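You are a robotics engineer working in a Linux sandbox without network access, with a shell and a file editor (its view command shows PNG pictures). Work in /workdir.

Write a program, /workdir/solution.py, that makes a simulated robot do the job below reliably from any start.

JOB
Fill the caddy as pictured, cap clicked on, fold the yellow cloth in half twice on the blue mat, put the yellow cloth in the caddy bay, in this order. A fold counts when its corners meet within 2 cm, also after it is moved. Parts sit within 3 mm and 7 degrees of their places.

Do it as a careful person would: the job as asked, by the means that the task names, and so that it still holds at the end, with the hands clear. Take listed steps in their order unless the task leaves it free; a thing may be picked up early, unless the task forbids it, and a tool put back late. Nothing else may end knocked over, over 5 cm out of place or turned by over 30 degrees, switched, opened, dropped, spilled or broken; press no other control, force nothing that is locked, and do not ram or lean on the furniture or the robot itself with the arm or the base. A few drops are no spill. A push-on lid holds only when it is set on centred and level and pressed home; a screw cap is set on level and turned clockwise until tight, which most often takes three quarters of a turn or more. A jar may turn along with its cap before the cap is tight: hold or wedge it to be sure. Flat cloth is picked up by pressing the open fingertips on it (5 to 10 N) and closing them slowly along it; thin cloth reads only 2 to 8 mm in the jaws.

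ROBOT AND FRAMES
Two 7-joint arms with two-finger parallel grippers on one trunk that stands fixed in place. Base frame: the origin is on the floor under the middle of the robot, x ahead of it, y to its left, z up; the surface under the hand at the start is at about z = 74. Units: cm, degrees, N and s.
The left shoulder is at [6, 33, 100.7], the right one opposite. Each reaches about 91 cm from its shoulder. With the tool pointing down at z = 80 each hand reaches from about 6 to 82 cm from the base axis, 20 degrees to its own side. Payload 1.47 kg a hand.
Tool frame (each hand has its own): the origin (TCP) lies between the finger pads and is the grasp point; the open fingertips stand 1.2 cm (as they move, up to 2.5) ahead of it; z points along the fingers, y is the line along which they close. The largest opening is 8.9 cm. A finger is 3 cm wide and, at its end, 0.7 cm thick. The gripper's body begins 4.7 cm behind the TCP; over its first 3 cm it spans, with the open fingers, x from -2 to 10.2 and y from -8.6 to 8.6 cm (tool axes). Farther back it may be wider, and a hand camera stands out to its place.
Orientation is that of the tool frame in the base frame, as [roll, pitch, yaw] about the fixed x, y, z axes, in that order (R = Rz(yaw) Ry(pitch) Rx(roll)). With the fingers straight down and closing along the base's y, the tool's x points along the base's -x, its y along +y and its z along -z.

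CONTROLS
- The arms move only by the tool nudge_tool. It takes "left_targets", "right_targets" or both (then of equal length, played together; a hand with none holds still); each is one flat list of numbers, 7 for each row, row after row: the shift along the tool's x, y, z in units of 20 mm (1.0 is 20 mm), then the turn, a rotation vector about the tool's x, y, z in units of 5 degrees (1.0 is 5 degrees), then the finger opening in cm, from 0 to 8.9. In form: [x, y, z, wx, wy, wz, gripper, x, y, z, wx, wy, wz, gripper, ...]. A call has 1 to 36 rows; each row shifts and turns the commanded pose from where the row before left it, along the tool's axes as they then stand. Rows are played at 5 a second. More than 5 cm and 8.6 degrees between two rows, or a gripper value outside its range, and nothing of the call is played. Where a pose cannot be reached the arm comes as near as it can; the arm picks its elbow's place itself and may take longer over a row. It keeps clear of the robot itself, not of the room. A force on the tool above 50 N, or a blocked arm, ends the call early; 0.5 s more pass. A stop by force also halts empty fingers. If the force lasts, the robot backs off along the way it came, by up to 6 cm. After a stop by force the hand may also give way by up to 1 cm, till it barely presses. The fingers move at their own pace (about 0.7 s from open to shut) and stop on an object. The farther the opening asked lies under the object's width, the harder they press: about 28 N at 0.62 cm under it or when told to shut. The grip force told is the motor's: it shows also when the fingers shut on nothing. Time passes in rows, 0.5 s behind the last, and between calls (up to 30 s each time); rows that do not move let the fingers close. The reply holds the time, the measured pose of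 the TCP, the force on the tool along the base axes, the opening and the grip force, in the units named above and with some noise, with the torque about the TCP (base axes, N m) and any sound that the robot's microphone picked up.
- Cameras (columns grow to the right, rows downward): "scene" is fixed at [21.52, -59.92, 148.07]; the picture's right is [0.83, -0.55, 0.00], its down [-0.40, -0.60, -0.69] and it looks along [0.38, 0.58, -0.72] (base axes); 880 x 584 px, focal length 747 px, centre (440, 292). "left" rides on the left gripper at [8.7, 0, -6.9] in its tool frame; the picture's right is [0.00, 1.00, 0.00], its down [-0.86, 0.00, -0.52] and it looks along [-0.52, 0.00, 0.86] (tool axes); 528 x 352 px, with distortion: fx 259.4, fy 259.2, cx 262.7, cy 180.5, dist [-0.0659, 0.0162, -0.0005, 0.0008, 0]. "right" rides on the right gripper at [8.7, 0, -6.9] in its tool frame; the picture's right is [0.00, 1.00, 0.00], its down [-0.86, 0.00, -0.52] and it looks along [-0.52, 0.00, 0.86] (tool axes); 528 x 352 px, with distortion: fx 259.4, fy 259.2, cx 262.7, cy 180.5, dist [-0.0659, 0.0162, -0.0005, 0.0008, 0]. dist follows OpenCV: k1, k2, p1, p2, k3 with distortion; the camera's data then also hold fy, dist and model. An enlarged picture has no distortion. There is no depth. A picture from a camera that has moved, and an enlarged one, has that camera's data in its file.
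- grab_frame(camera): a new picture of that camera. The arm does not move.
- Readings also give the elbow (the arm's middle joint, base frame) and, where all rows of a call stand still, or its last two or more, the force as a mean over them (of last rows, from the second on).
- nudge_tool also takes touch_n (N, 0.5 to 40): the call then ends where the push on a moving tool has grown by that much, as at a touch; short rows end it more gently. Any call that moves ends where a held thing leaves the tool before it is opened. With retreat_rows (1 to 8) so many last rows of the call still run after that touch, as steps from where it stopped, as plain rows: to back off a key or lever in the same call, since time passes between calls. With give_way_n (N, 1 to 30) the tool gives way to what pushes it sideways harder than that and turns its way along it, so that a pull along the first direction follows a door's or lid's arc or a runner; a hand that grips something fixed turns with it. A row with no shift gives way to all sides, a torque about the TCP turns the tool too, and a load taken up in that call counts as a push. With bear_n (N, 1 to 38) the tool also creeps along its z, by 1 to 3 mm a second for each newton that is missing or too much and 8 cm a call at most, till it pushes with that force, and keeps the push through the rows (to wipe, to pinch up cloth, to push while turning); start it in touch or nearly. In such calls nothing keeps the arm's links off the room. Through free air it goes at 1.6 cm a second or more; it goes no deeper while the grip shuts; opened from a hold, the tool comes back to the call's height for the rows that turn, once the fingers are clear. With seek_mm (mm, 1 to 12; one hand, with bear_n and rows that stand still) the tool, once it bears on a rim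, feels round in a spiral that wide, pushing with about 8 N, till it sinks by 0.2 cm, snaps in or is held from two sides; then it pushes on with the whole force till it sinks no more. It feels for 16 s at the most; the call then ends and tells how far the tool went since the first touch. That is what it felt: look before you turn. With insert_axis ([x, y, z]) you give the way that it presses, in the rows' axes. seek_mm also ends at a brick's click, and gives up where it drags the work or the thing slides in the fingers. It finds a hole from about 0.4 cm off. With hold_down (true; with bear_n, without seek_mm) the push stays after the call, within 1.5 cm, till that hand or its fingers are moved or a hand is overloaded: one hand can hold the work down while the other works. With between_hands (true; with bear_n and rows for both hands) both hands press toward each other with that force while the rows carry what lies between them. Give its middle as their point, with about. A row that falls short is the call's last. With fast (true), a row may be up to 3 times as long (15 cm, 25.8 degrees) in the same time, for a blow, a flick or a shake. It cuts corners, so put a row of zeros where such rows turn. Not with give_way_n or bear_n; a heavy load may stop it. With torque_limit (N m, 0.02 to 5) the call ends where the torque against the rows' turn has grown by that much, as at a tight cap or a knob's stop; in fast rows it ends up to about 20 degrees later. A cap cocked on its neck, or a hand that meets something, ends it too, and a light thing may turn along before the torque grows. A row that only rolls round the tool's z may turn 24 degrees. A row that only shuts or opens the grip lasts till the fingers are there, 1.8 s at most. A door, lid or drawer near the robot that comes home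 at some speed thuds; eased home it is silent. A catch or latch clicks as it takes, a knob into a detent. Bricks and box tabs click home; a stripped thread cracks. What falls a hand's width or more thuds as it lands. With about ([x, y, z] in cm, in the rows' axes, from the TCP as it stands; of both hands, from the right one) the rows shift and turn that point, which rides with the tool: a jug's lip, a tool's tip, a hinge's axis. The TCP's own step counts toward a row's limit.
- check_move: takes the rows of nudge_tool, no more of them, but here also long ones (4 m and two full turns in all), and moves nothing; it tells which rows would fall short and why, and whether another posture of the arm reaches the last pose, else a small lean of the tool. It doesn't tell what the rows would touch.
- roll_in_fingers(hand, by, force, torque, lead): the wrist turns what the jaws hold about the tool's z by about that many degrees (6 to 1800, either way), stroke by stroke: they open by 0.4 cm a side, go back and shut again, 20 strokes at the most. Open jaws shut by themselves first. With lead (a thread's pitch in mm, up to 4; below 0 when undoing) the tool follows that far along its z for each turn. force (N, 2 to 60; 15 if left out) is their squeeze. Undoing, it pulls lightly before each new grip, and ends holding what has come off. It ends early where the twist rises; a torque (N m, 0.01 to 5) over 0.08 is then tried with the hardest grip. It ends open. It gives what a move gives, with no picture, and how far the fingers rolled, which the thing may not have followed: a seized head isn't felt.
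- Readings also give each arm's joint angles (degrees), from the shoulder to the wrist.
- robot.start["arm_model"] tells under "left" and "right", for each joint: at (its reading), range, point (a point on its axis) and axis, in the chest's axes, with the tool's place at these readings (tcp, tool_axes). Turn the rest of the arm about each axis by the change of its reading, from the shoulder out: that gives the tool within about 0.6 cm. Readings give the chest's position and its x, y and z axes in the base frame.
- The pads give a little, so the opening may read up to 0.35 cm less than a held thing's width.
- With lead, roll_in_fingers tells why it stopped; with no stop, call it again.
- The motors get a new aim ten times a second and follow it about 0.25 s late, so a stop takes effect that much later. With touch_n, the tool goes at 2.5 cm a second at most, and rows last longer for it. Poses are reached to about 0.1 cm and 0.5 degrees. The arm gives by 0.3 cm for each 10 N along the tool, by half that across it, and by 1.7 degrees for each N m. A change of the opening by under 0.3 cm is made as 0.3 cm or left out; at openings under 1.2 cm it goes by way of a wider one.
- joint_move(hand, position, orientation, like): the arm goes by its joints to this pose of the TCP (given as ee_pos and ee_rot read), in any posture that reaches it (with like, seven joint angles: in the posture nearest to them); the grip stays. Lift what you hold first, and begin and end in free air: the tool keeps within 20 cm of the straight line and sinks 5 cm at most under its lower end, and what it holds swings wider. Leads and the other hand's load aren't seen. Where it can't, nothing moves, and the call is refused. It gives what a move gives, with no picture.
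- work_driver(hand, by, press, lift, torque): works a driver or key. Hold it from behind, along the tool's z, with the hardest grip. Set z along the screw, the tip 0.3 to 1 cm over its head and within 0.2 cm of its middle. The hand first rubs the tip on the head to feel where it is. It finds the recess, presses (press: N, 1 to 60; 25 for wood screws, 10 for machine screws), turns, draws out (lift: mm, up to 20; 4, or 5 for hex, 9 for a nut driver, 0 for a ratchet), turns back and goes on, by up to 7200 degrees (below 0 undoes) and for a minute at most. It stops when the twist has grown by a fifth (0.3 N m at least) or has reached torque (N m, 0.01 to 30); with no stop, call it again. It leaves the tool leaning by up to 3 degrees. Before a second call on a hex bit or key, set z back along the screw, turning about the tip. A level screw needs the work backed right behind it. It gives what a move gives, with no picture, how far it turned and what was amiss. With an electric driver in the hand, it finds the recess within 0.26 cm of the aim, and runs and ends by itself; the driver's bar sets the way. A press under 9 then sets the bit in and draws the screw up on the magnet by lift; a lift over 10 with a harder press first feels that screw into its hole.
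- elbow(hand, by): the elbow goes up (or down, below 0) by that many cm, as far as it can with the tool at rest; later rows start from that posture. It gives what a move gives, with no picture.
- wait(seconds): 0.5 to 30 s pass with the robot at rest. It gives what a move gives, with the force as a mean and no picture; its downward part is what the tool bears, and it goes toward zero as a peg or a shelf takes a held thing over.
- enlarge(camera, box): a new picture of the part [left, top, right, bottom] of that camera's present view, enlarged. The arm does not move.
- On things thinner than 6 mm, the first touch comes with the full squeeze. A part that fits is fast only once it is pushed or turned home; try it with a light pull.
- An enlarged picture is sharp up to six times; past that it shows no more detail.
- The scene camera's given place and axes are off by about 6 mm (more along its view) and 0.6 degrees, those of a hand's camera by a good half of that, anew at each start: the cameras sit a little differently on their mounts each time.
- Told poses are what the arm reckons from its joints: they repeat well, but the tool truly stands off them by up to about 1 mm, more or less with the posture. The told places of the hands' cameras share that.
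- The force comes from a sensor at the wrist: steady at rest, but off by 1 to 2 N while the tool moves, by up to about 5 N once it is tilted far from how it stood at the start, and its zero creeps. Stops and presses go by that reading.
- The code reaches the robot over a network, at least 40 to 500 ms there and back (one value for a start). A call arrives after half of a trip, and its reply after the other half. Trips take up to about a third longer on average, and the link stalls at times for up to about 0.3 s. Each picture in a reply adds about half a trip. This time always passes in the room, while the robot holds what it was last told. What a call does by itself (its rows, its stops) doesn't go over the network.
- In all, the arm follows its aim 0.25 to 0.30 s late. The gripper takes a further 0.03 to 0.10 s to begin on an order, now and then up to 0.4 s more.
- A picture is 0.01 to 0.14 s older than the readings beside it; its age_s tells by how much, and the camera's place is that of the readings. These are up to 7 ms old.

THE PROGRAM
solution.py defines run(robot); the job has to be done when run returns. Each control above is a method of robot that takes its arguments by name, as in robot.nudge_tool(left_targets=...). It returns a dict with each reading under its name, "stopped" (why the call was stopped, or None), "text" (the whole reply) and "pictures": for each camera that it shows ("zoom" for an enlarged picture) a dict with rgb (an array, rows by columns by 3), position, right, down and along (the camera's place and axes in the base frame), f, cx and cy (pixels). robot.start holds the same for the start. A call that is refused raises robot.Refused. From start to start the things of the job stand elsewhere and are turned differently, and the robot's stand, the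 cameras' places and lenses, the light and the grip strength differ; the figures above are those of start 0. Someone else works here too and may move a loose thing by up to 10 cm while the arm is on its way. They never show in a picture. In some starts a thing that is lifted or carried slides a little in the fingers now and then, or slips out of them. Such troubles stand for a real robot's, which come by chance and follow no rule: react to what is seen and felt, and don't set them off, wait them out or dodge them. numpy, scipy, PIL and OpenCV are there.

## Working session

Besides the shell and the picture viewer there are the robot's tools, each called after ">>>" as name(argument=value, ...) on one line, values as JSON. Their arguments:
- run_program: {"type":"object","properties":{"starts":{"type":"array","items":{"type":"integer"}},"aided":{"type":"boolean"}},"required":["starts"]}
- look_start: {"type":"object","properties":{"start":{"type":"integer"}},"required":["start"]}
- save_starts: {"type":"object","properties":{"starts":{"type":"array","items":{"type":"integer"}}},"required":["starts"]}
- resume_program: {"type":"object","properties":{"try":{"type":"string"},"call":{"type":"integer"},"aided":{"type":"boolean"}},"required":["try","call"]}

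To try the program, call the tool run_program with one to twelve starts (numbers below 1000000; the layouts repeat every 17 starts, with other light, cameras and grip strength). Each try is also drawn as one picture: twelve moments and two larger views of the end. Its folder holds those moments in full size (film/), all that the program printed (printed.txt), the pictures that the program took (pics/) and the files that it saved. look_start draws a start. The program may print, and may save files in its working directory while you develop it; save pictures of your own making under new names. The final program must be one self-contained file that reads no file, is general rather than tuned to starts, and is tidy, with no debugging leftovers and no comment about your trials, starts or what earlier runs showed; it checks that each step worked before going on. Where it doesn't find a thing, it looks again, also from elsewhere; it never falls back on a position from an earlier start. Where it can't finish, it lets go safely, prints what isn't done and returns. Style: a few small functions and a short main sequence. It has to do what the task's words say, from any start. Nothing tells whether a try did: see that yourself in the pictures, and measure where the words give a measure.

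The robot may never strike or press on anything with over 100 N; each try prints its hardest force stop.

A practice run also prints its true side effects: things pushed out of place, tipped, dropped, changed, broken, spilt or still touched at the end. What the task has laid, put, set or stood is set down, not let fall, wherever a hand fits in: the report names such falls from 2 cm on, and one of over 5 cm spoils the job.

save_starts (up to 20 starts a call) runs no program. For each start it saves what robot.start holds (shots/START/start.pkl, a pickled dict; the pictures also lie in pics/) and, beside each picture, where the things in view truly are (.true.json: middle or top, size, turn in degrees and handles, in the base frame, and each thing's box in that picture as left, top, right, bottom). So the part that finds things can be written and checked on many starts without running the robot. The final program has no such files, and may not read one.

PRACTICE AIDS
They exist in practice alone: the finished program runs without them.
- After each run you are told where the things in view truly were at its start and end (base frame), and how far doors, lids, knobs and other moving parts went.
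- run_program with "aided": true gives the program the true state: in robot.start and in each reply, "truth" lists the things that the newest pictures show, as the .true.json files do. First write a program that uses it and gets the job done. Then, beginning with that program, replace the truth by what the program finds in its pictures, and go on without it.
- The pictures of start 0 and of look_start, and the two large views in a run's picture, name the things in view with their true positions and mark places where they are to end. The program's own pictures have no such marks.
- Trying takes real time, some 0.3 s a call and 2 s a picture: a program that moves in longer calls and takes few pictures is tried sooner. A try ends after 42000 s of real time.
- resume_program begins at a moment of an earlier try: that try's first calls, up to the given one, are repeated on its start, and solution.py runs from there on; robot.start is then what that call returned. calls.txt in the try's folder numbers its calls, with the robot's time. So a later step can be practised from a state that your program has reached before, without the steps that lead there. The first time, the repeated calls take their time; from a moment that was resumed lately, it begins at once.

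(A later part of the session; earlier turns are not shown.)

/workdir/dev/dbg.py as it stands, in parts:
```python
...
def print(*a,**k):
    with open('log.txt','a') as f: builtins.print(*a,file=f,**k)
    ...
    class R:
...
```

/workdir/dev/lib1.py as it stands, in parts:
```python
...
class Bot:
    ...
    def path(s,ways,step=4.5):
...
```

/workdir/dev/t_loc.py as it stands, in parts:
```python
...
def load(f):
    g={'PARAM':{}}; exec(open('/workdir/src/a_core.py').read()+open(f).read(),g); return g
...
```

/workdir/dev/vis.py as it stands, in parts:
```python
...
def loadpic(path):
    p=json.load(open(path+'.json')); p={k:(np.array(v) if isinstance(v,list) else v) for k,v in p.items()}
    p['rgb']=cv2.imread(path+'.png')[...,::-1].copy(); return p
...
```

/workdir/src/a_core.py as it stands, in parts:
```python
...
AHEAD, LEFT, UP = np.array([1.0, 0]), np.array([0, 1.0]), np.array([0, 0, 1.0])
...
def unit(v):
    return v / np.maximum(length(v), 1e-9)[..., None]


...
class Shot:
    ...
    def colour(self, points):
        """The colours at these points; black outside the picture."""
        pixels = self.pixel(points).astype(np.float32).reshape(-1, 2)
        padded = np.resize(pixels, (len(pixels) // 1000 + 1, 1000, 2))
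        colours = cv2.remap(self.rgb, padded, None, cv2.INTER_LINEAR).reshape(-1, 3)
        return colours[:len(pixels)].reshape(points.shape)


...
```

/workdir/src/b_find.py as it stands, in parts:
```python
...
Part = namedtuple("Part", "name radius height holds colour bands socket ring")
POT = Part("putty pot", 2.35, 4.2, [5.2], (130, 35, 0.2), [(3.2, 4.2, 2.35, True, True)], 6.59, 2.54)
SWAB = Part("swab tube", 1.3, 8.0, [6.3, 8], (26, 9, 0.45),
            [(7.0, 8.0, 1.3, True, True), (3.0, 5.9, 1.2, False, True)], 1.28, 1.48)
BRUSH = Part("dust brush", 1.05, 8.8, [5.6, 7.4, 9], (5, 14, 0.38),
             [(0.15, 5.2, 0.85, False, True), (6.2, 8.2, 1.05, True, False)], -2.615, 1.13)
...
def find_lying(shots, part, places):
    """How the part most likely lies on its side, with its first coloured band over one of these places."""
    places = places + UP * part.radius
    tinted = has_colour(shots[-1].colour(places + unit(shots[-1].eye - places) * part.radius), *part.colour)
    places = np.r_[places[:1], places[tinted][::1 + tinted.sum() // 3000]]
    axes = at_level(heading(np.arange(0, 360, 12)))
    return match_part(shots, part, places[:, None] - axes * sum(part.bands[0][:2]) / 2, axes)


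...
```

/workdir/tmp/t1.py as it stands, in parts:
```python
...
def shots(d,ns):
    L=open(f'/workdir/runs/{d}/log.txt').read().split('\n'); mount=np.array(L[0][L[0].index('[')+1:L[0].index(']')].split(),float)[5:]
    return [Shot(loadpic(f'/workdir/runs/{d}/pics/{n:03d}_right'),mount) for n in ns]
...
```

```bash
cd /workdir; cat dev/mock.py dev/kin.py dev/dry.py dev/t_plan.py dev/x0.py
```

```text
import sys,pickle,glob,re,os; sys.path.insert(0,'/workdir/dev'); import numpy as np
from scipy.spatial.transform import Rotation as R
from vis import loadpic
class Mock:
    "integrates rows; gives back the saved pictures of a run, in order"
    class Refused(Exception): pass
    def __init__(s,run,k,held=0.9):
        s.start=pickle.load(open(f'/workdir/shots/{k}/start.pkl','rb')); s.r={a:b for a,b in s.start.items() if a!='pictures'}; s.held=held
        s.pics=[f[:-4] for f in sorted(glob.glob(f'/workdir/runs/{run}_start{k}/pics/*.png')) if '/000_' not in f and ('left' in f or 'right' in f)]; s.t=0; s.n=0
    def out(s,**k): s.n+=1; return {**s.r,'stopped':None,'text':'','time':round(s.t,1),**k}
    def nudge_tool(s,**k):
        for h in ('left','right'):
            if not k.get(h+"_targets"): continue
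            rows=k[h+"_targets"]
            rows=np.reshape(rows,(-1,7)); assert len(rows)<=36
            p=np.array(s.r[h+'_ee_pos'],float); M=R.from_euler('xyz',s.r[h+'_ee_rot'],degrees=True)
            for w in rows:
                assert np.linalg.norm(w[:3])*2<=5 and np.linalg.norm(w[3:6])*5<=8.6 and 0<=w[6]<=8.9,w
                p=p+M.apply(w[:3]*2); M=M*R.from_rotvec(w[3:6]*5,degrees=True)
                d=np.linalg.norm(p-24*M.as_matrix()[:,2]-(6,33 if h=='left' else -33,100.7))
                if d>69.5: print('   REACH',h,p.round(1),round(d,1))
            sh=33 if h=='left' else -33; j=list(s.r[h+'_joint angles']); old=R.from_euler('xyz',s.r[h+'_ee_rot'],degrees=True); sg=1 if h=='left' else -1
            j[6]+=sg*(-rows[:,5].sum()*5-np.degrees(np.arctan2(p[1]-sh,p[0]-6)-np.arctan2(s.r[h+'_ee_pos'][1]-sh,s.r[h+'_ee_pos'][0]-6)))
            if abs(j[6])>170: print('   WRIST',h,j[6])
            s.r[h+'_joint angles']=j; s.r[h+'_ee_pos']=p; s.r[h+'_ee_rot']=M.as_euler('xyz',degrees=True); s.r[h+'_gripper_width']=max(rows[-1,6],s.held)
        s.t+=len(rows)*0.2+0.9
        return s.out()
    def joint_move(s,hand,position,orientation,like):
        s.r[hand+'_ee_pos']=position; s.r[hand+'_ee_rot']=orientation; s.r[hand+'_joint angles']=like; return s.out()
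    def grab_frame(s,camera):
        if camera=='scene': return s.out()
        return s.out(pictures={camera:loadpic(s.pics.pop(0) if len(s.pics)>1 else s.pics[0])})
    def __getattr__(s,n): return lambda **k: s.out()
if __name__=='__main__':
    os.chdir('/workdir/tmp'); src=open('/workdir/solution.py').read().replace("with open('log.txt','a') as f: builtins.print(*a,file=f,**k)","builtins.print(*a,**k)")
    g={}; exec(compile(src,'/workdir/solution.py','exec'),g); g['run'](Mock(sys.argv[1],int(sys.argv[2])))
import numpy as np, pickle
from scipy.spatial.transform import Rotation as Rot
from scipy.optimize import least_squares
S=pickle.load(open('/workdir/shots/0/start.pkl','rb'))
def fk(h,q,S=S,pts=False):
    m=S['arm_model'][h]; R=np.eye(3); t=np.zeros(3); out=[]
    for a,p,d in zip(m['axis'],m['point'],np.array(q)-m['at']):
        out.append(R@p+t+[0,0,100.7])
        r=Rot.from_rotvec(np.radians(d)*np.array(a)/np.linalg.norm(a)).as_matrix(); t=t+R@(p-r@p); R=R@r
    if pts: return out
    return R@m['tcp']+t+[0,0,100.7], R@np.array(m['tool_axes']).T
def ik(h,p,R,q0):
    def f(x):
        q=[x[0],x[1],0,x[2],x[3],x[4],x[5]]; P,Q=fk(h,q)
        return np.r_[P-p,Rot.from_matrix(Q.T@R).as_rotvec()*30]
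    r=least_squares(f,q0); x=r.x; return np.round([x[0],x[1],0,*x[2:]],1), round(r.cost,3)
if __name__=='__main__':
    from lib0 import down
    for h,p in [('left',[45,20,104]),('right',[45,-20,104]),('left',[60,20,77]),('right',[60,5,77]),('right',[30,-30,77]),('left',[30,25,77])]:
        for yaw in (90,0,-90): print(h,p,yaw,ik(h,np.array(p),down(yaw),[0,0,120,0,60,0]))
import sys,os; sys.path.insert(0,'/workdir/dev'); from mock import *; from vis import truth as T
os.chdir('/workdir/tmp'); src=open('/workdir/solution.py').read().replace("with open('log.txt','a') as f: builtins.print(*a,file=f,**k)","pass")
g={}; exec(compile(src,'/workdir/solution.py','exec'),g)
import json
def T(k):
    o={}
    for f in glob.glob(f'/workdir/shots/{k}/pics/*.true.json'):
        for t in json.load(open(f))['things']: o[t['name']]=t
    return o
def rect(c,d,w):
    o=g['Cloth'].__new__(g['Cloth']); P=np.array([(-d,-w),(d,-w),(d,w),(-d,w),(-d,-w)])/2+c
    o.ring=np.concatenate([np.linspace(a,b,int(np.linalg.norm(b-a)*10),endpoint=False) for a,b in zip(P,P[1:])]); o.middle=np.array(c,float); o.ahead=np.array([1.,0]); o.depth=d; o.width=w; return o
for k in range(17):
    t=T(k); m=Mock('034',0); arms=g['Arms'](m); b=g['Bench'].__new__(g['Bench']); b.arms=arms
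    b.mat=np.array(t['blue mat']['top'][:2]); c=t['white caddy']; b.caddy=np.r_[c['centre'][:2],c['yaw'],0,0]; b.seated=list(g['SOCKETED']); b.loose={}; b.edge=b.mat[0]-20.5
    
    for h in g['HANDS']: arms.unwind(h,g['PARK'][h],0)
    w=g['work_place'](b); print('layout',k)
    g['fold_once'](b,rect(w+(14,14.75),28,29.5)); arms.park('left')
    
    n=g['fold_again'](b,rect((b.edge+16.5,max(w[1],0)+8.4),29.6,14.7)); arms.park('right')
    n=g['turn_open_side'](b,rect(n,14.7,15))
    g['lay_in_bay'](b,rect(n,14.7,15)); print('   t',round(m.t), arms.state('right')[3:6].round(), 'caddy',c['yaw']); g['PARAM'].clear()
    for h in g['HANDS']: arms.park(h)
    print('  side spread'); g['spread'](b,rect(w+(14,14.75),28,22),90)
import sys,os,json,glob,time; sys.path.insert(0,'/workdir/dev')
import numpy as np
os.chdir('/workdir/tmp'); src=open('/workdir/solution.py').read().replace("with open('log.txt','a') as f: builtins.print(*a,file=f,**k)","global LAST; LAST=a")
g={}; exec(compile(src,'/workdir/solution.py','exec'),g)
def T(k):
    o={}
    for kk in (k,k+17):
      for f in glob.glob(f'/workdir/shots/{kk}/pics/*.true.json'):
        for t in json.load(open(f))['things']: o[t['name']]=t
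    return o
for k in range(17):
    t=T(k); b=g['Bench'].__new__(g['Bench']); b.mat=np.array(t['blue mat']['top'][:2]); c=t['white caddy']; b.caddy=np.r_[c['centre'][:2],c['yaw'],0,0]; b.seated=[]; b.loose={}
    parts=(*g['SOCKETED'],g['CAP'])
    for p in parts:
        for n,o in t.items():
            if p.name in n: b.loose[p.name]=g['Sighting'](1,np.r_[o['centre'][:2],74],g['UP'])
    out=[]; t0=time.time()
    for p in parts:
        if p.name not in b.loose: out.append('?'); b.seated.append(p); continue
        try: g['plan_grasps'](b,p,g['seat_of'](p,b.caddy))
        except g['Stuck']: out.append('REACH'); continue
        _,_,pick,place,hold=g['LAST']; tl=np.linalg.norm(pick[1].lean)
        out.append('t%2.0f h%.1f %4.1f@%4.0f %4.1f@%4.0f'%(tl,hold,pick[0]+tl/100,pick[1].yaw,place[0]+tl/100,place[1].yaw)); b.seated.append(p)
    print('%2d'%k,' | '.join(out),'%.0fs'%(time.time()-t0))
def C(): return np.array(_TRUTH['yellow cloth']['own_corners'])
def W(arms,hands=HANDS): return ' '.join('%s w%.2f f%.0f Fz%.0f'%(h[0],arms.width(h),arms.reply[h+'_finger_force'],arms.force(h)[2]) for h in hands)
def strip():
    "left end, right end of the free edge; unit left; unit ahead"
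    c=C()[:,:2]; o=np.argsort(c[:,1]); r,l=c[o[:2]].mean(0),c[o[2:]].mean(0); e=unit(l-r); return l,r,e,-across(e)
def tipat(q,z,yaw,lean,w=3):
    axes=tool_axes(yaw,lean); return at(q,z+1.5*abs(axes[2,0]))-axes[:,2]*fingertip(w)
def stamp(arms,s=''): print('##',s,'sim',arms.reply['time'],time.strftime('%H:%M:%S'))
def zoom(arms,h,box=(174,190,354,310)): arms.robot.enlarge(camera=h,box=list(box))
```

```bash
cd /workdir; awk '/DROP spray cap/{f=1} f' runs/044_start20/log.txt | cut -c1-220 | head -48
```

```text
DROP spray cap 0.6
   !! 469.8 heard: thud
UPSET dropped [ 55.68 -14.17  93.08] [[46.9, -18.3, 75.7], 41.0, 90]
SEATED spray cap 0 [-0.9 -0.9  0. ] [ 57.22 -11.85  82.75] [[46.9, -18.3, 75.7], 41.0, 90] 473.6
SEATED spray cap 0.67 [-0.26  0.08  0.  ] [ 57.2  -11.9   82.75] [[46.9, -18.3, 75.7], 41.0, 90] 479.3
SEATED spray cap 0 [-0.9 -0.9  0. ] [ 57.21 -11.83  82.75] [[46.9, -18.3, 75.7], 41.0, 90] 483.0
SEATED spray cap 0 [-0.9 -0.9  0. ] [ 57.18 -11.86  82.75] [[46.9, -18.3, 75.7], 41.0, 90] 488.6
  note spray cap [1.29 1.3 ] [ 47.83 -19.28  75.7 ] [-0.66  0.75  0.  ] [[46.9, -18.3, 75.7], 41.0, 90]
  note spray cap [1.07 1.3 ] [ 47.89 -19.37  75.7 ] [-0.65  0.76  0.  ] [[46.9, -18.3, 75.7], 41.0, 90]
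ENDS 59.54492 225.95703 [ 0.65 -0.76 -0.  ]
STAND spray cap 1.0396577150430588 Grasp(yaw=130.4, lean=array([-0.,  0.])) Grasp(yaw=142.57950977689026, lean=array([-0.,  0.])) [ 46.72 -17.99  77.14] [32.88  2.12 75.4 ]
  held 2.6 [-0.02  0.01  0.06] [-0.1  0.1 -0.1]
  set down [-0.02 -0.02  0.08] 2.56 [[33.2, 1.8, 75.4], 54.0, 90]
  note spray cap [0.97 1.   0.9  0.97 1.03 1.02 0.71 0.86 0.8  0.94 0.89 1.   0.91 0.96] [33.55  2.51 74.1 ] [0. 0. 1.] [[33.6, 2.4, 75.5], -127.0, 90]
  note spray cap [0.94 1.02] [32.75  1.65 75.4 ] [0.64 0.77 0.  ] [[33.6, 2.4, 75.5], -127.0, 90]
ENDS 77.70996 198.92773 [0.64 0.77 0.  ]
STAND spray cap 0.6038765686388452 Grasp(yaw=230.39999999999998, lean=array([19.12, 23.12])) Grasp(yaw=52.57950977689027, lean=array([36.46, 47.65])) [32.6   1.46 77.25] [32.88  2.12 74.1 ]
  held 2.84 [-0.02 -0.01 -0.04] [ 0.1  0.1 -0.2]
   !! 604.5 right hand out of reach, approached as far as the arm can: row 4 (row 4: joint 5 at its end (1 is at the shoulder); short by 0.5 cm and 0.0 degrees)
  set down [0.09 0.19 0.88] 2.84 [[32.9, 2.2, 76.5], 52.0, 90]
  note spray cap [0.93 0.92 0.94 0.89 0.69 0.85 0.83 0.93 0.91 0.89 0.9  1.03 0.94 0.97] [33.41  1.65 75.4 ] [-0.76  0.65  0.  ] [[32.5, 2.4, 75.5], 52.0, 90]
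  note spray cap [0.95 0.96] [33.67  3.6  75.4 ] [-0.76 -0.65  0.  ] [[32.5, 2.4, 75.5], 52.0, 90]
ENDS 98.02734 211.66406 [ 0.76  0.65 -0.  ]
STAND spray cap 0.6264863601843835 Grasp(yaw=220.5333333333333, lean=array([22.8, 19.5])) Grasp(yaw=52.57950977689027, lean=array([36.46, 47.65])) [31.36  1.62 77.25] [32.88  2.12 74.1 ]
  held 2.92 [-0.01 -0.02  0.06] [ 0.3 -0.3 -0.1]
UPSET the part is not in the fingers [31.35  1.6  77.31] [[32.5, 2.6, 75.5], 43.0, 92]
SEATED spray cap 0 [-0.9 -0.9  0. ] [ 57.2  -11.83  82.71] [[32.5, 2.7, 75.5], 43.0, 90] 669.8
SEATED spray cap 0.58 [-0.84  0.48  0.  ] [ 57.17 -11.86  82.71] [[32.5, 2.7, 75.5], 43.0, 90] 675.5
SEATED spray cap 0 [-0.9 -0.9  0. ] [ 57.19 -11.85  82.72] [[32.5, 2.7, 75.5], 43.0, 90] 679.4
SEATED spray cap 0 [-0.9 -0.9  0. ] [ 57.14 -11.84  82.78] [[32.5, 2.7, 75.5], 43.0, 90] 684.8
  note spray cap [0.92 1.04 0.7  0.86 0.89 1.03 0.88 0.98 0.93 0.97 0.83 0.94 0.87 0.97] [33.51  1.91 75.4 ] [-0.77  0.64  0.  ] [[32.5, 2.7, 75.5], 43.0, 90]
  note spray cap [0.99 1.02] [33.61  3.95 75.4 ] [-0.72 -0.69  0.  ] [[32.5, 2.7, 75.5], 43.0, 90]
ENDS 84.875 236.44922 [ 0.72  0.69 -0.  ]
STAND spray cap 0.6203360541659273 Grasp(yaw=223.73333333333332, lean=array([21.68, 20.74])) Grasp(yaw=52.57950977689027, lean=array([36.46, 47.65])) [31.41  1.85 77.25] [32.88  2.12 74.1 ]
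  held 2.84 [ 0.02 -0.02 -0.03] [ 0.2 -0.3 -0.3]
  set down [-0.07  0.09 -0.34] 2.84 [[32.7, 2.1, 75.4], -128.0, 90]
  note spray cap [0.72 0.85 0.82 0.99 0.9  0.81 0.9  0.97 0.89 0.98 0.92 0.99 1.04 1.1 ] [33.74  1.4  75.4 ] [-0.83  0.56  0.  ] [[32.7, 2.1, 75.5], -127.0, 90]
  note spray cap [0.96 0.98] [33.8   3.49 75.4 ] [-0.69 -0.72  0.  ] [[32.7, 2.1, 75.5], -127.0, 90]
ENDS 95.33594 222.80078 [ 0.69  0.72 -0.  ]
STAND spray cap 0.6134975583415072 Grasp(yaw=226.4, lean=array([20.69, 21.73])) Grasp(yaw=52.57950977689027, lean=array([36.46, 47.65])) [31.7   1.29 77.25] [32.88  2.12 74.1 ]
  held 2.84 [-0.06 -0.05  0.1 ] [-0.9 -0.5  1.5]
  set down [ 0.    0.09 -0.21] 2.84 [[32.9, 2.2, 75.4], 53.0, 90]
  note spray cap [0.9  1.   0.86 1.02 0.89 1.02 0.86 0.93 0.9  0.98 1.03 0.87 0.71 0.85] [32.76  2.29 74.1 ] [0. 0. 1.] [[32.9, 2.2, 75.5], 54.0, 90]
  note spray cap [0.97 1.08] [31.7   3.04 75.4 ] [ 0.83 -0.56  0.  ] [[32.9, 2.2, 75.5], 54.0, 90]
ENDS 143.9375 234.71484 [ 0.83 -0.56  0.  ]
STAND spray cap 1.0731723779350884 Grasp(yaw=145.6, lean=array([-0.,  0.])) Grasp(yaw=142.57950977689026, lean=array([-0.,  0.])) [33.18  2.03 76.84] [32.88  2.12 75.4 ]
  held 2.56 [-0.03 -0.01 -0.02] [-0.3  0.2 -0.8]
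  set down [ 0.05  0.08 -0.01] 2.56 [[32.6, 2.4, 75.4], 53.0, 90]
```

View /workdir/start0/pics/000_scene.png

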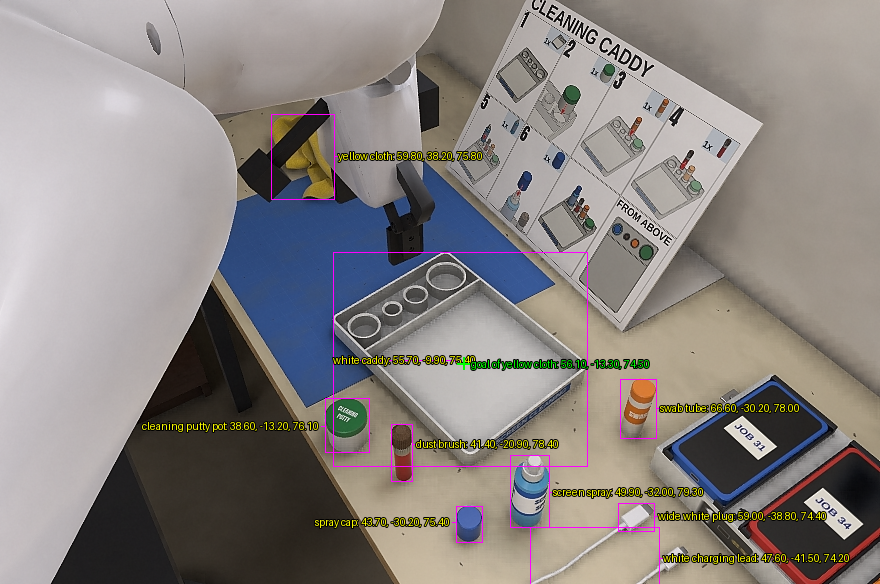

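```bash
cd /workdir; cat > tmp/lay.py <<'E'
import json,glob,numpy as np
for k in range(17):
    o={}
    for kk in (k,k+17):
      for f in glob.glob(f'/workdir/shots/{kk}/pics/*.true.json'):
        for t in json.load(open(f))['things']: o[t['name']]=t
    g=lambda n:[ (np.round(t.get('centre') or t.get('top'))[:2].astype(int).tolist()) for m,t in o.items() if n in m]
    print(k,'mat',g('blue mat'),'caddy',g('white caddy'),o['white caddy']['yaw'],*[g(n) for n in ('putty','swab','brush','screen spray','cap','yellow')])
print(list(o))
E
python3 tmp/lay.py
```

```text
0 mat [[55, 14]] caddy [[56, -10]] 7.0 [[39, -13]] [[66, -30]] [[41, -21]] [[50, -32]] [[44, -30]] [[60, 38]]
1 mat [[50, 8]] caddy [[52, -12]] 175.0 [[37, -15]] [[36, -22]] [[34, -30]] [[48, -31]] [[58, -31]] [[50, 28]]
2 mat [[60, 8]] caddy [[72, -27]] 90.0 [[46, -15]] [[52, -19]] [[52, -14]] [[51, -35]] [[52, -25]] [[62, 32]]
3 mat [[45, 14]] caddy [[48, -19]] -88.0 [[29, -28]] [[29, -15]] [[31, -22]] [[36, -35]] [[43, -36]] [[48, 38]]
4 mat [[60, 8]] caddy [[64, -29]] 97.0 [[62, -14]] [[45, -28]] [[43, -20]] [[45, -40]] [[45, -34]] [[60, 38]]
5 mat [[60, 18]] caddy [[65, -13]] -93.0 [[45, -10]] [[50, -28]] [[46, -22]] [[44, -29]] [[44, -16]] [[64, 51]]
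6 mat [[60, 8]] caddy [[67, -20]] -169.0 [[46, -18]] [[44, -28]] [[51, -26]] [[61, -39]] [[54, -40]] [[56, 31]]
7 mat [[55, 14]] caddy [[58, -24]] 90.0 [[39, -13]] [[39, -28]] [[39, -22]] [[67, -9]] [[40, -34]] [[59, 39]]
8 mat [[70, 4]] caddy [[74, -17]] -172.0 [[59, -19]] [[53, -41]] [[57, -29]] [[60, -42]] [[83, -38]] [[74, 24]]
9 mat [[50, 14]] caddy [[54, -9]] 176.0 [[35, -10]] [[36, -22]] [[37, -16]] [[40, -29]] [[56, -31]] [[47, 42]]
10 mat [[55, 18]] caddy [[60, -13]] -90.0 [[41, -11]] [[42, -23]] [[40, -19]] [[46, -29]] [[39, -5]] [[54, 45]]
11 mat [[70, 4]] caddy [[75, -28]] -90.0 [[55, -21]] [[53, -28]] [[56, -32]] [[63, -43]] [[55, -37]] [[73, 26]]
12 mat [[60, 8]] caddy [[63, -15]] -14.0 [[46, -14]] [[56, -39]] [[46, -32]] [[49, -38]] [[42, -36]] [[67, 32]]
13 mat [[60, 8]] caddy [[66, -17]] -175.0 [[44, -15]] [[50, -19]] [[54, -34]] [[48, -37]] [[68, -38]] [[56, 36]]
14 mat [[70, 14]] caddy [[75, -18]] -90.0 [[55, -10]] [[56, -18]] [[54, -22]] [[72, -32]] [[57, -31]] [[67, 42]]
15 mat [[60, 14]] caddy [[66, -15]] 13.0 [[49, -14]] [[45, -23]] [[50, -22]] [[44, -29]] [[56, -33]] [[56, 41]]
16 mat [[60, 18]] caddy [[67, -6]] -1.0 [[48, -4]] [[50, -16]] [[44, -15]] [[50, -29]] [[65, -27]] [[62, 50]]
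['white caddy', 'screen spray', 'dust brush', 'swab tube', 'cleaning putty pot', 'spray cap', 'yellow cloth', 'blue mat', 'caddy bay', 'white charging lead', 'caddy leaflet', 'wide white plug', 'slim white plug', 'black charging lead']
```

```bash
cd /workdir; cat dev/t_loc.py dev/t_wide.py dev/vis.py; awk '/DROP putty/{f=1} f' runs/044_start25/log.txt | cut -c1-200 | head -16; cat runs/044_start25/calls.txt | grep grab | sed -n 8,40p | cut -c1-100; ls runs/044_start25/pics | head -80 | tr '\n' ' '
```

```text
import sys,glob,time,re,json; sys.path.insert(0,'/workdir/dev')
from vis import *
def load(f):
    g={'PARAM':{}}; exec(open('/workdir/src/a_core.py').read()+open(f).read(),g); return g
N=load('/workdir/src/b_find.py'); O=load('/workdir/dev/old_b_find.txt'); UP=N['UP']
np.set_printoptions(precision=2,suppress=True,linewidth=200)
res={}
for d in sorted(glob.glob('/workdir/runs/043_*')):
    L=open(d+'/log.txt').read().split('\n'); mount=np.array(L[0][L[0].index('[')+1:L[0].index(']')].split(),float)[5:]
    pics=[f[:-5] for f in sorted(glob.glob(d+'/pics/*_right.json')) if 93<json.load(open(f))['position'][2]<98.3]
    locs=[l for l in L if l.startswith('LOCATE')]
    k=0
    for l in locs:
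        part=[p for p in (*N['SOCKETED'],N['CAP']) if p.name in l][0]; t=eval(l[l.rindex('[['):]); P=np.array(t[0])
        pair=[]
        while len(pair)<2 and k<len(pics):
            p=loadpic(pics[k]); k+=1
            if np.hypot(*(np.array(p['position'])-P)[:2])<14: pair.append(p)
        if len(pair)<2: break
        sh=[N['Shot'](p,mount) for p in pair]; z=74.4 if t[2]>45 else 74
        t0=time.time(); a=N['match_part'](sh,part,N['grid'](P+(.1,.13,0),2.4,.3,z),UP); b=N['find_lying'](sh,part,N['grid'](P,7,.3,z).reshape(-1,3)); t1=time.time()-t0
        o=[O['match_part'](s,part,N['grid'](P+(.1,.13,0),2.4,.3,z),UP) for s in sh]
        if t[2]>45: print(d[-7:],part.name,'LYING stand %.2f lie %.2f'%(a.score,b.score),(b.foot+b.axis*part.height/2-P)[:2],'%.0f'%N['angle'](b.axis),t[1]+90); continue
        res.setdefault(part.name,[]).append([a.score,b.score,*(a.foot-P)[:2],o[1].score,*((o[0].foot+o[1].foot)/2-P)[:2],t1])
for n,r in res.items():
    r=np.array(r); print(n,len(r),'stand min %.2f mean %.2f | lie max %.2f | margin min %.2f | err rms %.3f max %.2f | old %.2f err rms %.3f max %.2f | t %.1f'%(r[:,0].min(),r[:,0].mean(),r[:,1].max(),(r[:,0]-r[:,1]).min(),np.sqrt((r[:,2:4]**2).sum(1).mean()),np.hypot(*r[:,2:4].T).max(),r[:,4].mean(),np.sqrt((r[:,5:7]**2).sum(1).mean()),np.hypot(*r[:,5:7].T).max(),r[:,7].max()))
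import sys,glob,time,re,json; sys.path.insert(0,'/workdir/dev')
from vis import *
N={'PARAM':{}}; exec(open('/workdir/src/a_core.py').read()+open('/workdir/src/b_find.py').read()+open('/workdir/src/c_fill.py').read(),N); UP=N['UP']
N['MARGIN']=float(sys.argv[1])
np.set_printoptions(precision=2,suppress=True,linewidth=200)
res={}
for d in sorted(glob.glob('/workdir/runs/043_*')):
    L=open(d+'/log.txt').read().split('\n'); v=np.array(L[0][L[0].index('[')+1:L[0].index(']')].split(),float); mount=v[5:]
    b=N['Bench'].__new__(N['Bench']); b.caddy=v[:5]; b.seated=[]; b.mat=np.array(L[6][5:L[6].index(']')].split(),float); pl=b.places(b.caddy,42)
    pics=[f[:-5] for f in sorted(glob.glob(d+'/pics/*_right.json'))][1:4]
    for l,part in zip(L[1:6],(*N['SOCKETED'],N['CAP'])):
        P=np.array(eval(l[l.rindex('[['):])[0])
        for f in pics:
            sh=[N['Shot'](loadpic(f),mount)]; t0=time.time()
            a=N['match_part'](sh,part,pl,UP); c=N['find_lying'](sh,part,pl)
            res.setdefault(part.name,[]).append([a.score,np.hypot(*(a.foot-P)[:2]),c.score,np.hypot(*(c.foot+c.axis*part.height/2-P)[:2]),time.time()-t0])
for n,r in res.items():
    r=np.array(r); ok=r[:,1]<1
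    print(n,'right',np.sort(r[ok,0])[[0,1,2,3,len(r[ok])//2]],'wrong',np.sort(r[~ok,0])[::-1][:4],'lying near',np.sort(r[r[:,3]<5,2])[::-1][:3],'far',np.sort(r[r[:,3]>=5,2])[::-1][:3],'lying wins',((r[:,2]>r[:,0])&(r[:,2]>0.9)).sum(),'t %.1f'%r[:,4].max())
import cv2, numpy as np, pickle, json
def loadpic(path):
    p=json.load(open(path+'.json')); p={k:(np.array(v) if isinstance(v,list) else v) for k,v in p.items()}
    p['rgb']=cv2.imread(path+'.png')[...,::-1].copy(); return p
def project(pic,P):
    P=np.asarray(P,float); d=P-pic['position']
    z=d@pic['along']; x=d@pic['right']/z; y=d@pic['down']/z
    if 'dist' in pic:
        k1,k2,p1,p2,k3=pic['dist']; r2=x*x+y*y; g=1+k1*r2+k2*r2*r2+k3*r2**3
        x,y=x*g+2*p1*x*y+p2*(r2+2*x*x), y*g+p1*(r2+2*y*y)+2*p2*x*y
    return np.stack([pic['cx']+pic['f']*x,pic['cy']+pic.get('fy',pic['f'])*y],-1)
def topview(pic,c,half,z,res):
    "far (+x) is up, +y is left"
    n=int(2*half*res); a=half-(np.arange(n)+0.5)/res
    X,Y=np.meshgrid(c[0]+a,c[1]+a,indexing='ij')
    uv=project(pic,np.stack([X,Y,np.full_like(X,z)],-1)).astype(np.float32)
    return cv2.remap(pic['rgb'],uv[...,0],uv[...,1],cv2.INTER_LINEAR)
def truth(i):
    T={}
    for c in ['scene','left','right']:
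        for t in json.load(open(f'/workdir/shots/{i}/pics/000_{c}.true.json'))['things']: T[t['name']]=t
    return T
DROP putty pot 0.79
   !! 60.1 heard: thud
UPSET dropped [ 69.16 -27.94  93.03] [[61.7, -31.3, 76.3], 102.0, 89]
SEATED putty pot 0 [-0.9 -0.9  0. ] [ 69.22 -27.97  74.46] [[61.7, -31.3, 76.3], 102.0, 89] 63.8
SEATED putty pot 0 [-0.9 -0.9  0. ] [ 69.18 -27.97  74.45] [[61.7, -31.3, 76.3], 102.0, 89] 69.4
SEATED putty pot 0 [-0.9 -0.9  0. ] [ 69.17 -27.99  74.46] [[61.7, -31.3, 76.3], 102.0, 89] 73.0
SEATED putty pot 0 [-0.9 -0.9  0. ] [ 69.25 -27.95  74.45] [[61.7, -31.3, 76.3], 102.0, 89] 78.7
  note putty pot [0.   0.   0.58 1.11] [ 63.73 -31.1   76.35] [-0.99 -0.16  0.  ] [[61.7, -31.3, 76.3], 102.0, 89]
  note putty pot [0.   0.53] [ 63.48 -30.01  76.35] [-1.   -0.07  0.  ] [[61.7, -31.3, 76.3], 102.0, 89]
  note putty pot [0.61 1.13] [ 63.74 -31.06  76.35] [-0.99 -0.16  0.  ] [[61.7, -31.3, 76.3], 102.0, 89]
  note putty pot [0.   0.71] [ 62.86 -30.09  76.35] [-0.84 -0.54  0.  ] [[61.7, -31.3, 76.3], 102.0, 89]
  note putty pot [0.   1.   0.   0.   0.   1.16] [ 63.72 -30.95  76.35] [-0.98 -0.18  0.  ] [[61.7, -31.3, 76.3], 102.0, 89]
  note putty pot [0.   0.63] [ 63.27 -30.27  76.35] [-0.97 -0.26  0.  ] [[61.7, -31.3, 76.3], 102.0, 89]
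  note putty pot [0.   0.   0.   1.16] [ 63.68 -30.99  76.35] [-0.98 -0.18  0.  ] [[61.7, -31.3, 76.3], 102.0, 89]
  note putty pot [0.  0.7] [ 62.92 -30.07  76.35] [-0.84 -0.54  0.  ] [[61.7, -31.3, 76.3], 102.0, 89]
  note putty pot [0.   1.18] [ 63.7  -31.01  76.35] [-0.98 -0.18  0.  ] [[61.7, -31.3, 76.3], 102.0, 89]
18 42.2 s grab_frame
20 45.7 s grab_frame
22 49.7 s grab_frame
30 64.1 s grab_frame
32 69.7 s grab_frame
34 73.3 s grab_frame
36 79.0 s grab_frame
38 84.2 s grab_frame
40 89.1 s grab_frame
42 92.5 s grab_frame
44 96.3 s grab_frame
47 103.2 s grab_frame
49 106.7 s grab_frame
51 110.6 s grab_frame
54 115.7 s grab_frame
56 120.5 s grab_frame
58 124.8 s grab_frame
60 129.3 s grab_frame
62 133.2 s grab_frame
65 138.7 s grab_frame
67 142.6 s grab_frame
69 146.9 s grab_frame
71 150.9 s grab_frame
74 155.0 s grab_frame
76 160.1 s grab_frame
78 164.0 s grab_frame
81 169.0 s grab_frame
83 172.8 s grab_frame
85 176.0 s grab_frame
87 180.8 s grab_frame
89 184.5 s grab_frame
91 188.3 s grab_frame
94 192.3 s grab_frame
000_left.json 000_left.png 000_right.json 000_right.png 000_scene.json 000_scene.png 005_right.json 005_right.png 008_right.json 008_right.png 010_right.json 010_right.png 013_right.json 013_right.png 015_right.json 015_right.png 018_right.json 018_right.png 021_right.json 021_right.png 023_right.json 023_right.png 026_right.json 026_right.png 028_right.json 028_right.png 039_right.json 039_right.png 042_right.json 042_right.png 044_right.json 044_right.png 047_right.json 047_right.png 050_right.json 050_right.png 052_right.json 052_right.png 055_right.json 055_right.png 058_right.json 058_right.png 062_right.json 062_right.png 064_right.json 064_right.png 067_right.json 067_right.png 070_right.json 070_right.png 073_right.json 073_right.png 075_right.json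 075_right.png 078_right.json 078_right.png 080_right.json 080_right.png 084_right.json 084_right.png 086_right.json 086_right.png 089_right.json 089_right.png 091_right.json 091_right.png 095_right.json 095_right.png 097_right.json 097_right.png 100_right.json 100_right.png 103_right.json 103_right.png 106_right.json 106_right.png 108_right.json 108_right.png 110_right.json 110_right.png 
```

```bash
cd /workdir; python3 - <<'E'
import re
p='src/b_find.py'; s=open(p).read()
s=s.replace('''POT = Part("putty pot", 2.35, 4.2, [5.2], (130, 35, 0.2), [(3.2, 4.2, 2.35, True, True)], 6.59, 2.54)''','''POT = Part("putty pot", 2.35, 4.2, [5.2], (125, 40, 0.2), [(3.35, 4.2, 2.35, True, True)], 6.59, 2.54)''')
s=s.replace("(5, 14, 0.38)","(352, 27, 0.38)")
open(p,'w').write(s)
E
cat > dev/t_drop.py <<'E'
import sys,glob,time,re,json,pickle,os; sys.path.insert(0,'/workdir/dev')
from vis import *
from multiprocessing import Pool
N={'PARAM':{}}; exec(open('/workdir/src/a_core.py').read()+open('/workdir/src/b_find.py').read(),N); UP=N['UP']
np.set_printoptions(precision=2,suppress=True,linewidth=200)
def one(d):
    out=[]
    L=open(d+'/log.txt').read().split('\n'); mount=np.array(L[0][L[0].index('[')+1:L[0].index(']')].split(),float)[5:]
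    pics=[(f[:-5],json.load(open(f))) for f in sorted(glob.glob(d+'/pics/*_right.json'))]
    pairs=[]
    for (a,pa),(b,pb) in zip(pics,pics[1:]):
        if max(pa['position'][2],pb['position'][2])<98.3 and abs(np.dot(pa['right'],pb['right']))<0.25: pairs.append((a,b,(np.array(pa['position'])+pb['position'])/2))
    notes=[l for l in L[6:] if l.startswith('  note')]; k=0; i=0; seen=set()
    while i<len(notes)-1:
        l=notes[i]; sc=np.array(l[l.index('[')+1:l.index(']')].split(),float)
        if sc.max()<=0.9: i+=1; continue
        part=[p for p in (*N['SOCKETED'],N['CAP']) if p.name in l][0]
        f,ax=[np.array(x.split(),float) for x in re.findall(r'\[([^\[\],]*)\]',l)[1:3]]; est=f+ax*part.height/2
        l2=notes[i+1]; i+=2; t=eval(l2[l2.rindex('[['):]); P=np.array(t[0])
        j=k
        while j<len(pairs) and np.hypot(*(pairs[j][2]-est)[:2])>13: j+=1
        if j==len(pairs): continue
        k=j+1; key=(part.name,round(P[0]),round(P[1]))
        if key in seen: continue
        seen.add(key)
        sh=[N['Shot'](loadpic(p),mount) for p in pairs[j][:2]]; z=f[2]-(ax[2]==0)*part.radius
        a=N['match_part'](sh,part,N['grid'](est,2.4,.3,z),UP); b=N['find_lying'](sh,part,N['grid'](est,7,.3,z).reshape(-1,3))
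        out.append('%s %s %-10s tilt %3d off %.1f | stand %.2f err %.2f | lie %.2f err %.2f ang %.0f'%(d[-2:],pairs[j][0][-9:-6],part.name[:10],t[2],np.hypot(*(est-P)[:2]),a.score,np.hypot(*(a.foot-P)[:2]),b.score,np.hypot(*(b.foot+b.axis*part.height/2-P)[:2]),N['wrap'](N['angle'](b.axis)-t[1]-90)))
    return out
if __name__=='__main__':
    with Pool(os.cpu_count()) as p: R=sum(p.map(one,sorted(glob.glob('/workdir/runs/044_*'))),[])
    R.sort(key=lambda l:(l[7:12],int(l[23:27])))
    for l in R:
        v=[float(x) for x in re.findall(r'-?\d+\.?\d*',l[18:])]
        if not(v[0]<10 and v[2]>1.0 and v[3]<0.2 and v[2]>v[4]+0.03): print(l)
    print(len(R))
E
nproc; time python3 dev/t_drop.py
```

```text
2
19 246 dust brush tilt  88 off 0.1 | stand 0.84 err 0.32 | lie 1.22 err 0.09 ang 7
17 178 dust brush tilt  89 off 0.1 | stand 0.88 err 0.77 | lie 1.19 err 0.04 ang 176
17 211 dust brush tilt  89 off 0.2 | stand 0.91 err 0.46 | lie 1.27 err 0.16 ang 72
17 231 dust brush tilt  89 off 0.1 | stand 0.94 err 1.64 | lie 1.24 err 0.13 ang 175
18 138 dust brush tilt  89 off 0.2 | stand 1.00 err 0.39 | lie 1.07 err 0.03 ang -173
19 260 dust brush tilt  89 off 0.1 | stand 0.87 err 0.49 | lie 1.25 err 0.10 ang 7
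21 158 dust brush tilt  89 off 0.0 | stand 0.84 err 0.93 | lie 1.23 err 0.08 ang 179
21 173 dust brush tilt  89 off 0.0 | stand 0.88 err 0.45 | lie 1.26 err 0.05 ang -180
23 113 dust brush tilt  89 off 0.1 | stand 0.84 err 0.13 | lie 1.15 err 0.11 ang -176
23 129 dust brush tilt  89 off 0.2 | stand 0.89 err 0.37 | lie 1.22 err 0.03 ang -175
25 237 dust brush tilt  89 off 0.1 | stand 0.88 err 0.97 | lie 1.20 err 0.10 ang 180
25 252 dust brush tilt  89 off 0.1 | stand 0.86 err 0.31 | lie 1.23 err 0.24 ang -175
25 266 dust brush tilt  89 off 0.3 | stand 0.86 err 0.46 | lie 1.20 err 0.21 ang -179
29 176 dust brush tilt  89 off 0.0 | stand 0.85 err 1.03 | lie 1.23 err 0.26 ang -1
29 191 dust brush tilt  89 off 0.4 | stand 0.95 err 0.50 | lie 1.27 err 0.30 ang -2
t5 159 dust brush tilt  89 off 0.1 | stand 0.83 err 0.60 | lie 1.20 err 0.12 ang 1
25 055 putty pot  tilt  89 off 0.1 | stand 0.00 err 3.53 | lie 0.72 err 0.60 ang 21
27 076 putty pot  tilt  89 off 0.1 | stand 0.00 err 3.52 | lie 1.24 err 0.08 ang 179
29 054 putty pot  tilt  89 off 0.2 | stand 0.00 err 3.50 | lie 1.17 err 0.22 ang -1
19 364 screen spr tilt   0 off 0.1 | stand 0.98 err 0.13 | lie 0.00 err 7.65 ang 134
21 279 screen spr tilt   0 off 1.2 | stand 0.76 err 0.68 | lie 0.00 err 8.61 ang -11
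25 370 screen spr tilt   0 off 0.1 | stand 0.96 err 0.09 | lie 0.00 err 7.78 ang 136
27 353 screen spr tilt   0 off 0.3 | stand 1.01 err 0.29 | lie 0.00 err 7.85 ang 167
25 397 screen spr tilt  87 off 0.3 | stand 0.00 err 3.69 | lie 1.13 err 0.31 ang 9
17 320 screen spr tilt  90 off 0.2 | stand 0.00 err 3.34 | lie 1.27 err 0.13 ang -179
18 292 screen spr tilt  90 off 0.5 | stand 0.00 err 3.82 | lie 1.24 err 0.04 ang 180
23 230 screen spr tilt  90 off 0.1 | stand 0.00 err 3.33 | lie 1.24 err 0.06 ang -180
25 411 screen spr tilt  90 off 0.1 | stand 0.00 err 3.43 | lie 1.22 err 0.13 ang -0
25 438 screen spr tilt  90 off 0.1 | stand 0.00 err 3.47 | lie 1.18 err 0.11 ang -0
33 390 screen spr tilt  90 off 0.1 | stand 0.00 err 3.39 | lie 1.20 err 0.11 ang 180
33 408 screen spr tilt  90 off 0.2 | stand 0.73 err 3.59 | lie 1.16 err 0.09 ang -179
t7 204 screen spr tilt  91 off 0.2 | stand 0.69 err 2.25 | lie 1.25 err 0.06 ang -0
33 337 screen spr tilt  94 off 0.1 | stand 0.00 err 3.42 | lie 1.23 err 0.04 ang 3
19 420 spray cap  tilt  90 off 0.1 | stand 1.07 err 0.16 | lie 1.30 err 0.15 ang -1
19 442 spray cap  tilt  90 off 0.6 | stand 0.97 err 0.35 | lie 1.00 err 0.12 ang -12
19 502 spray cap  tilt  90 off 7.9 | stand 0.57 err 10.38 | lie 1.07 err 0.02 ang -1
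19 544 spray cap  tilt  90 off 0.5 | stand 0.97 err 0.43 | lie 1.03 err 0.04 ang -1
19 568 spray cap  tilt  90 off 0.4 | stand 0.98 err 0.46 | lie 1.02 err 0.02 ang 177
20 265 spray cap  tilt  90 off 0.1 | stand 1.06 err 0.35 | lie 1.30 err 0.08 ang -1
20 294 spray cap  tilt  90 off 0.1 | stand 0.95 err 0.33 | lie 1.02 err 0.33 ang 87
20 324 spray cap  tilt  90 off 0.2 | stand 0.95 err 0.58 | lie 1.00 err 0.31 ang -92
20 358 spray cap  tilt  90 off 0.1 | stand 1.00 err 0.54 | lie 1.03 err 0.28 ang 84
20 387 spray cap  tilt  90 off 0.1 | stand 0.95 err 0.56 | lie 0.98 err 0.40 ang -97
29 342 spray cap  tilt  90 off 111.1 | stand 0.74 err 111.09 | lie 0.89 err 118.13 ang 172
19 467 spray cap  tilt  91 off 0.0 | stand 0.97 err 0.13 | lie 1.14 err 0.11 ang 2
27 417 spray cap  tilt 163 off 16.8 | stand 0.59 err 17.79 | lie 0.56 err 17.83 ang 84
17 378 spray cap  tilt 180 off 0.1 | stand 1.26 err 0.04 | lie 1.13 err 0.18 ang 23
17 422 spray cap  tilt 180 off 0.1 | stand 1.26 err 0.08 | lie 1.15 err 0.17 ang 112
17 511 spray cap  tilt 180 off 0.1 | stand 1.26 err 0.08 | lie 1.15 err 0.15 ang 21
17 597 spray cap  tilt 180 off 0.0 | stand 1.24 err 0.05 | lie 1.10 err 0.27 ang -142
17 640 spray cap  tilt 180 off 0.3 | stand 1.26 err 0.08 | lie 1.18 err 0.26 ang 112
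17 682 spray cap  tilt 180 off 0.2 | stand 1.26 err 0.07 | lie 1.12 err 0.27 ang 116
t7 072 swab tube  tilt   0 off 0.3 | stand 1.17 err 0.27 | lie 0.75 err 3.87 ang 70
17 095 swab tube  tilt  90 off 0.2 | stand 0.64 err 1.21 | lie 1.26 err 0.25 ang -1
17 114 swab tube  tilt  90 off 0.1 | stand 0.86 err 1.30 | lie 1.25 err 0.15 ang 1
19 069 swab tube  tilt  90 off 0.3 | stand 0.82 err 0.97 | lie 1.26 err 0.24 ang -1
25 182 swab tube  tilt  90 off 0.2 | stand 0.82 err 1.77 | lie 1.29 err 0.31 ang 179
29 119 swab tube  tilt  90 off 0.2 | stand 0.74 err 1.43 | lie 1.19 err 0.07 ang -177
33 103 swab tube  tilt  90 off 0.2 | stand 0.77 err 0.79 | lie 1.26 err 0.21 ang -0
t5 099 swab tube  tilt  90 off 0.1 | stand 0.87 err 1.30 | lie 1.23 err 0.17 ang 1
t7 097 swab tube  tilt  90 off 0.3 | stand 0.66 err 1.55 | lie 1.15 err 0.25 ang -179
25 167 swab tube  tilt 108 off 0.7 | stand 0.85 err 1.95 | lie 1.02 err 0.38 ang -170
132
real	0m17.389s
user	0m25.677s
sys	0m5.009s
```

```bash
cd /workdir; python3 - <<'E'
import cv2,numpy as np
a=[cv2.imread(f'runs/044_start{k}/pics/{n}_right.png') for k,n in ((25,'055'),(25,'058'),(27,'076'),(29,'054'))]
cv2.imwrite('tmp/v.png',np.vstack([np.hstack(a[:2]),np.hstack(a[2:])]))
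E
```

```text
(no output)
```

View /workdir/tmp/v.png

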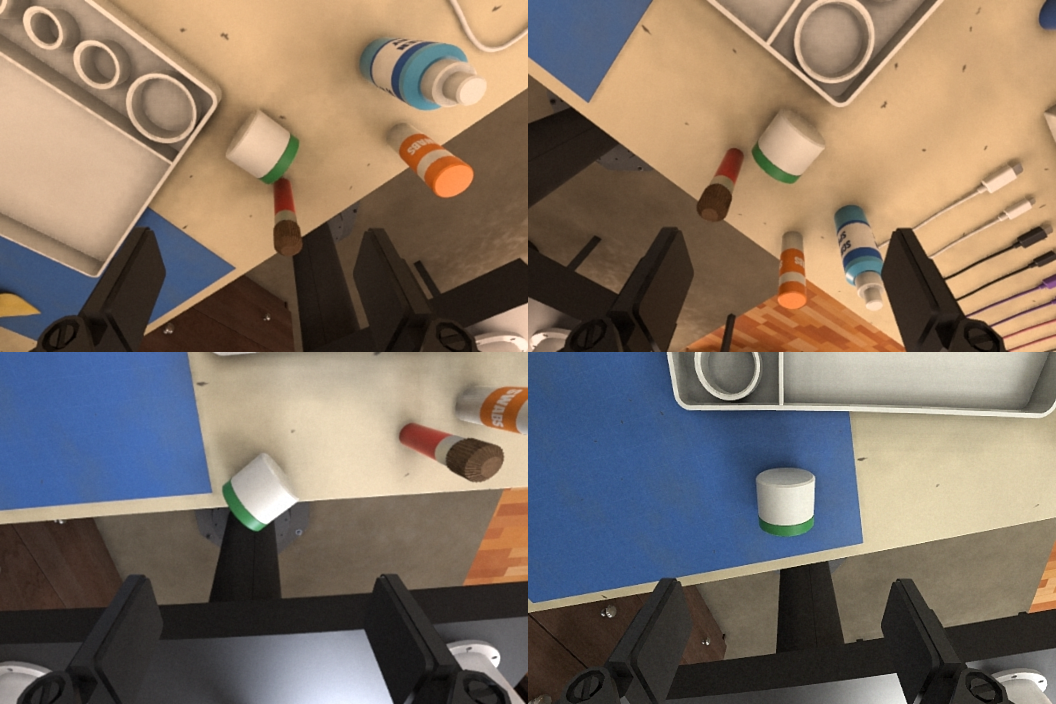

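```bash
cd /workdir; python3 - <<'E'
p='src/b_find.py'; s=open(p).read()
s=s.replace("shots[-1].colour(places + unit(shots[-1].eye - places) * part.radius)","shots[-1].colour(places + UP * 0.8 * part.radius)")
open(p,'w').write(s)
E
python3 dev/t_drop.py | grep -v "cap" | awk '{print}' | cut -c1-110 | grep -E "pot|tilt   0|tilt 108|138"; python3 dev/t_wide.py 0.2
```

```text
18 138 dust brush tilt  89 off 0.2 | stand 1.00 err 0.39 | lie 1.07 err 0.03 ang -173
25 055 putty pot  tilt  89 off 0.1 | stand 0.00 err 3.53 | lie 1.23 err 0.10 ang -3
27 076 putty pot  tilt  89 off 0.1 | stand 0.00 err 3.52 | lie 1.24 err 0.08 ang 179
29 054 putty pot  tilt  89 off 0.2 | stand 0.00 err 3.50 | lie 1.17 err 0.22 ang -1
19 364 screen spr tilt   0 off 0.1 | stand 0.98 err 0.13 | lie 0.00 err 7.65 ang 134
21 279 screen spr tilt   0 off 1.2 | stand 0.76 err 0.68 | lie 0.00 err 8.61 ang -11
25 370 screen spr tilt   0 off 0.1 | stand 0.96 err 0.09 | lie 0.00 err 7.78 ang 136
27 353 screen spr tilt   0 off 0.3 | stand 1.01 err 0.29 | lie 0.00 err 7.85 ang 167
t7 072 swab tube  tilt   0 off 0.3 | stand 1.17 err 0.27 | lie 0.78 err 4.02 ang -42
25 167 swab tube  tilt 108 off 0.7 | stand 0.85 err 1.95 | lie 1.02 err 0.38 ang -170
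putty pot right [1.19 1.23 1.24 1.25 1.29] wrong [] lying near [1.14 1.13 1.11] far [] lying wins 0 t 0.3
swab tube right [1.01 1.06 1.1  1.1  1.18] wrong [] lying near [1.14 1.13 1.12] far [0.83 0.83 0.81] lying wins 0 t 0.5
dust brush right [1.15 1.16 1.17 1.17 1.25] wrong [0. 0.] lying near [1.03 0.95 0.95] far [0.77 0.75 0.58] lying wins 0 t 0.2
screen spray right [0.88 0.92 0.93 0.93 1.03] wrong [] lying near [0.82 0.77 0.76] far [0.73 0.66 0.64] lying wins 0 t 0.4
spray cap right [1.15 1.18 1.21 1.24 1.27] wrong [0.97] lying near [1.3 1.3 1.3] far [1.04 1.04 1.  ] lying wins 3 t 1.9
```

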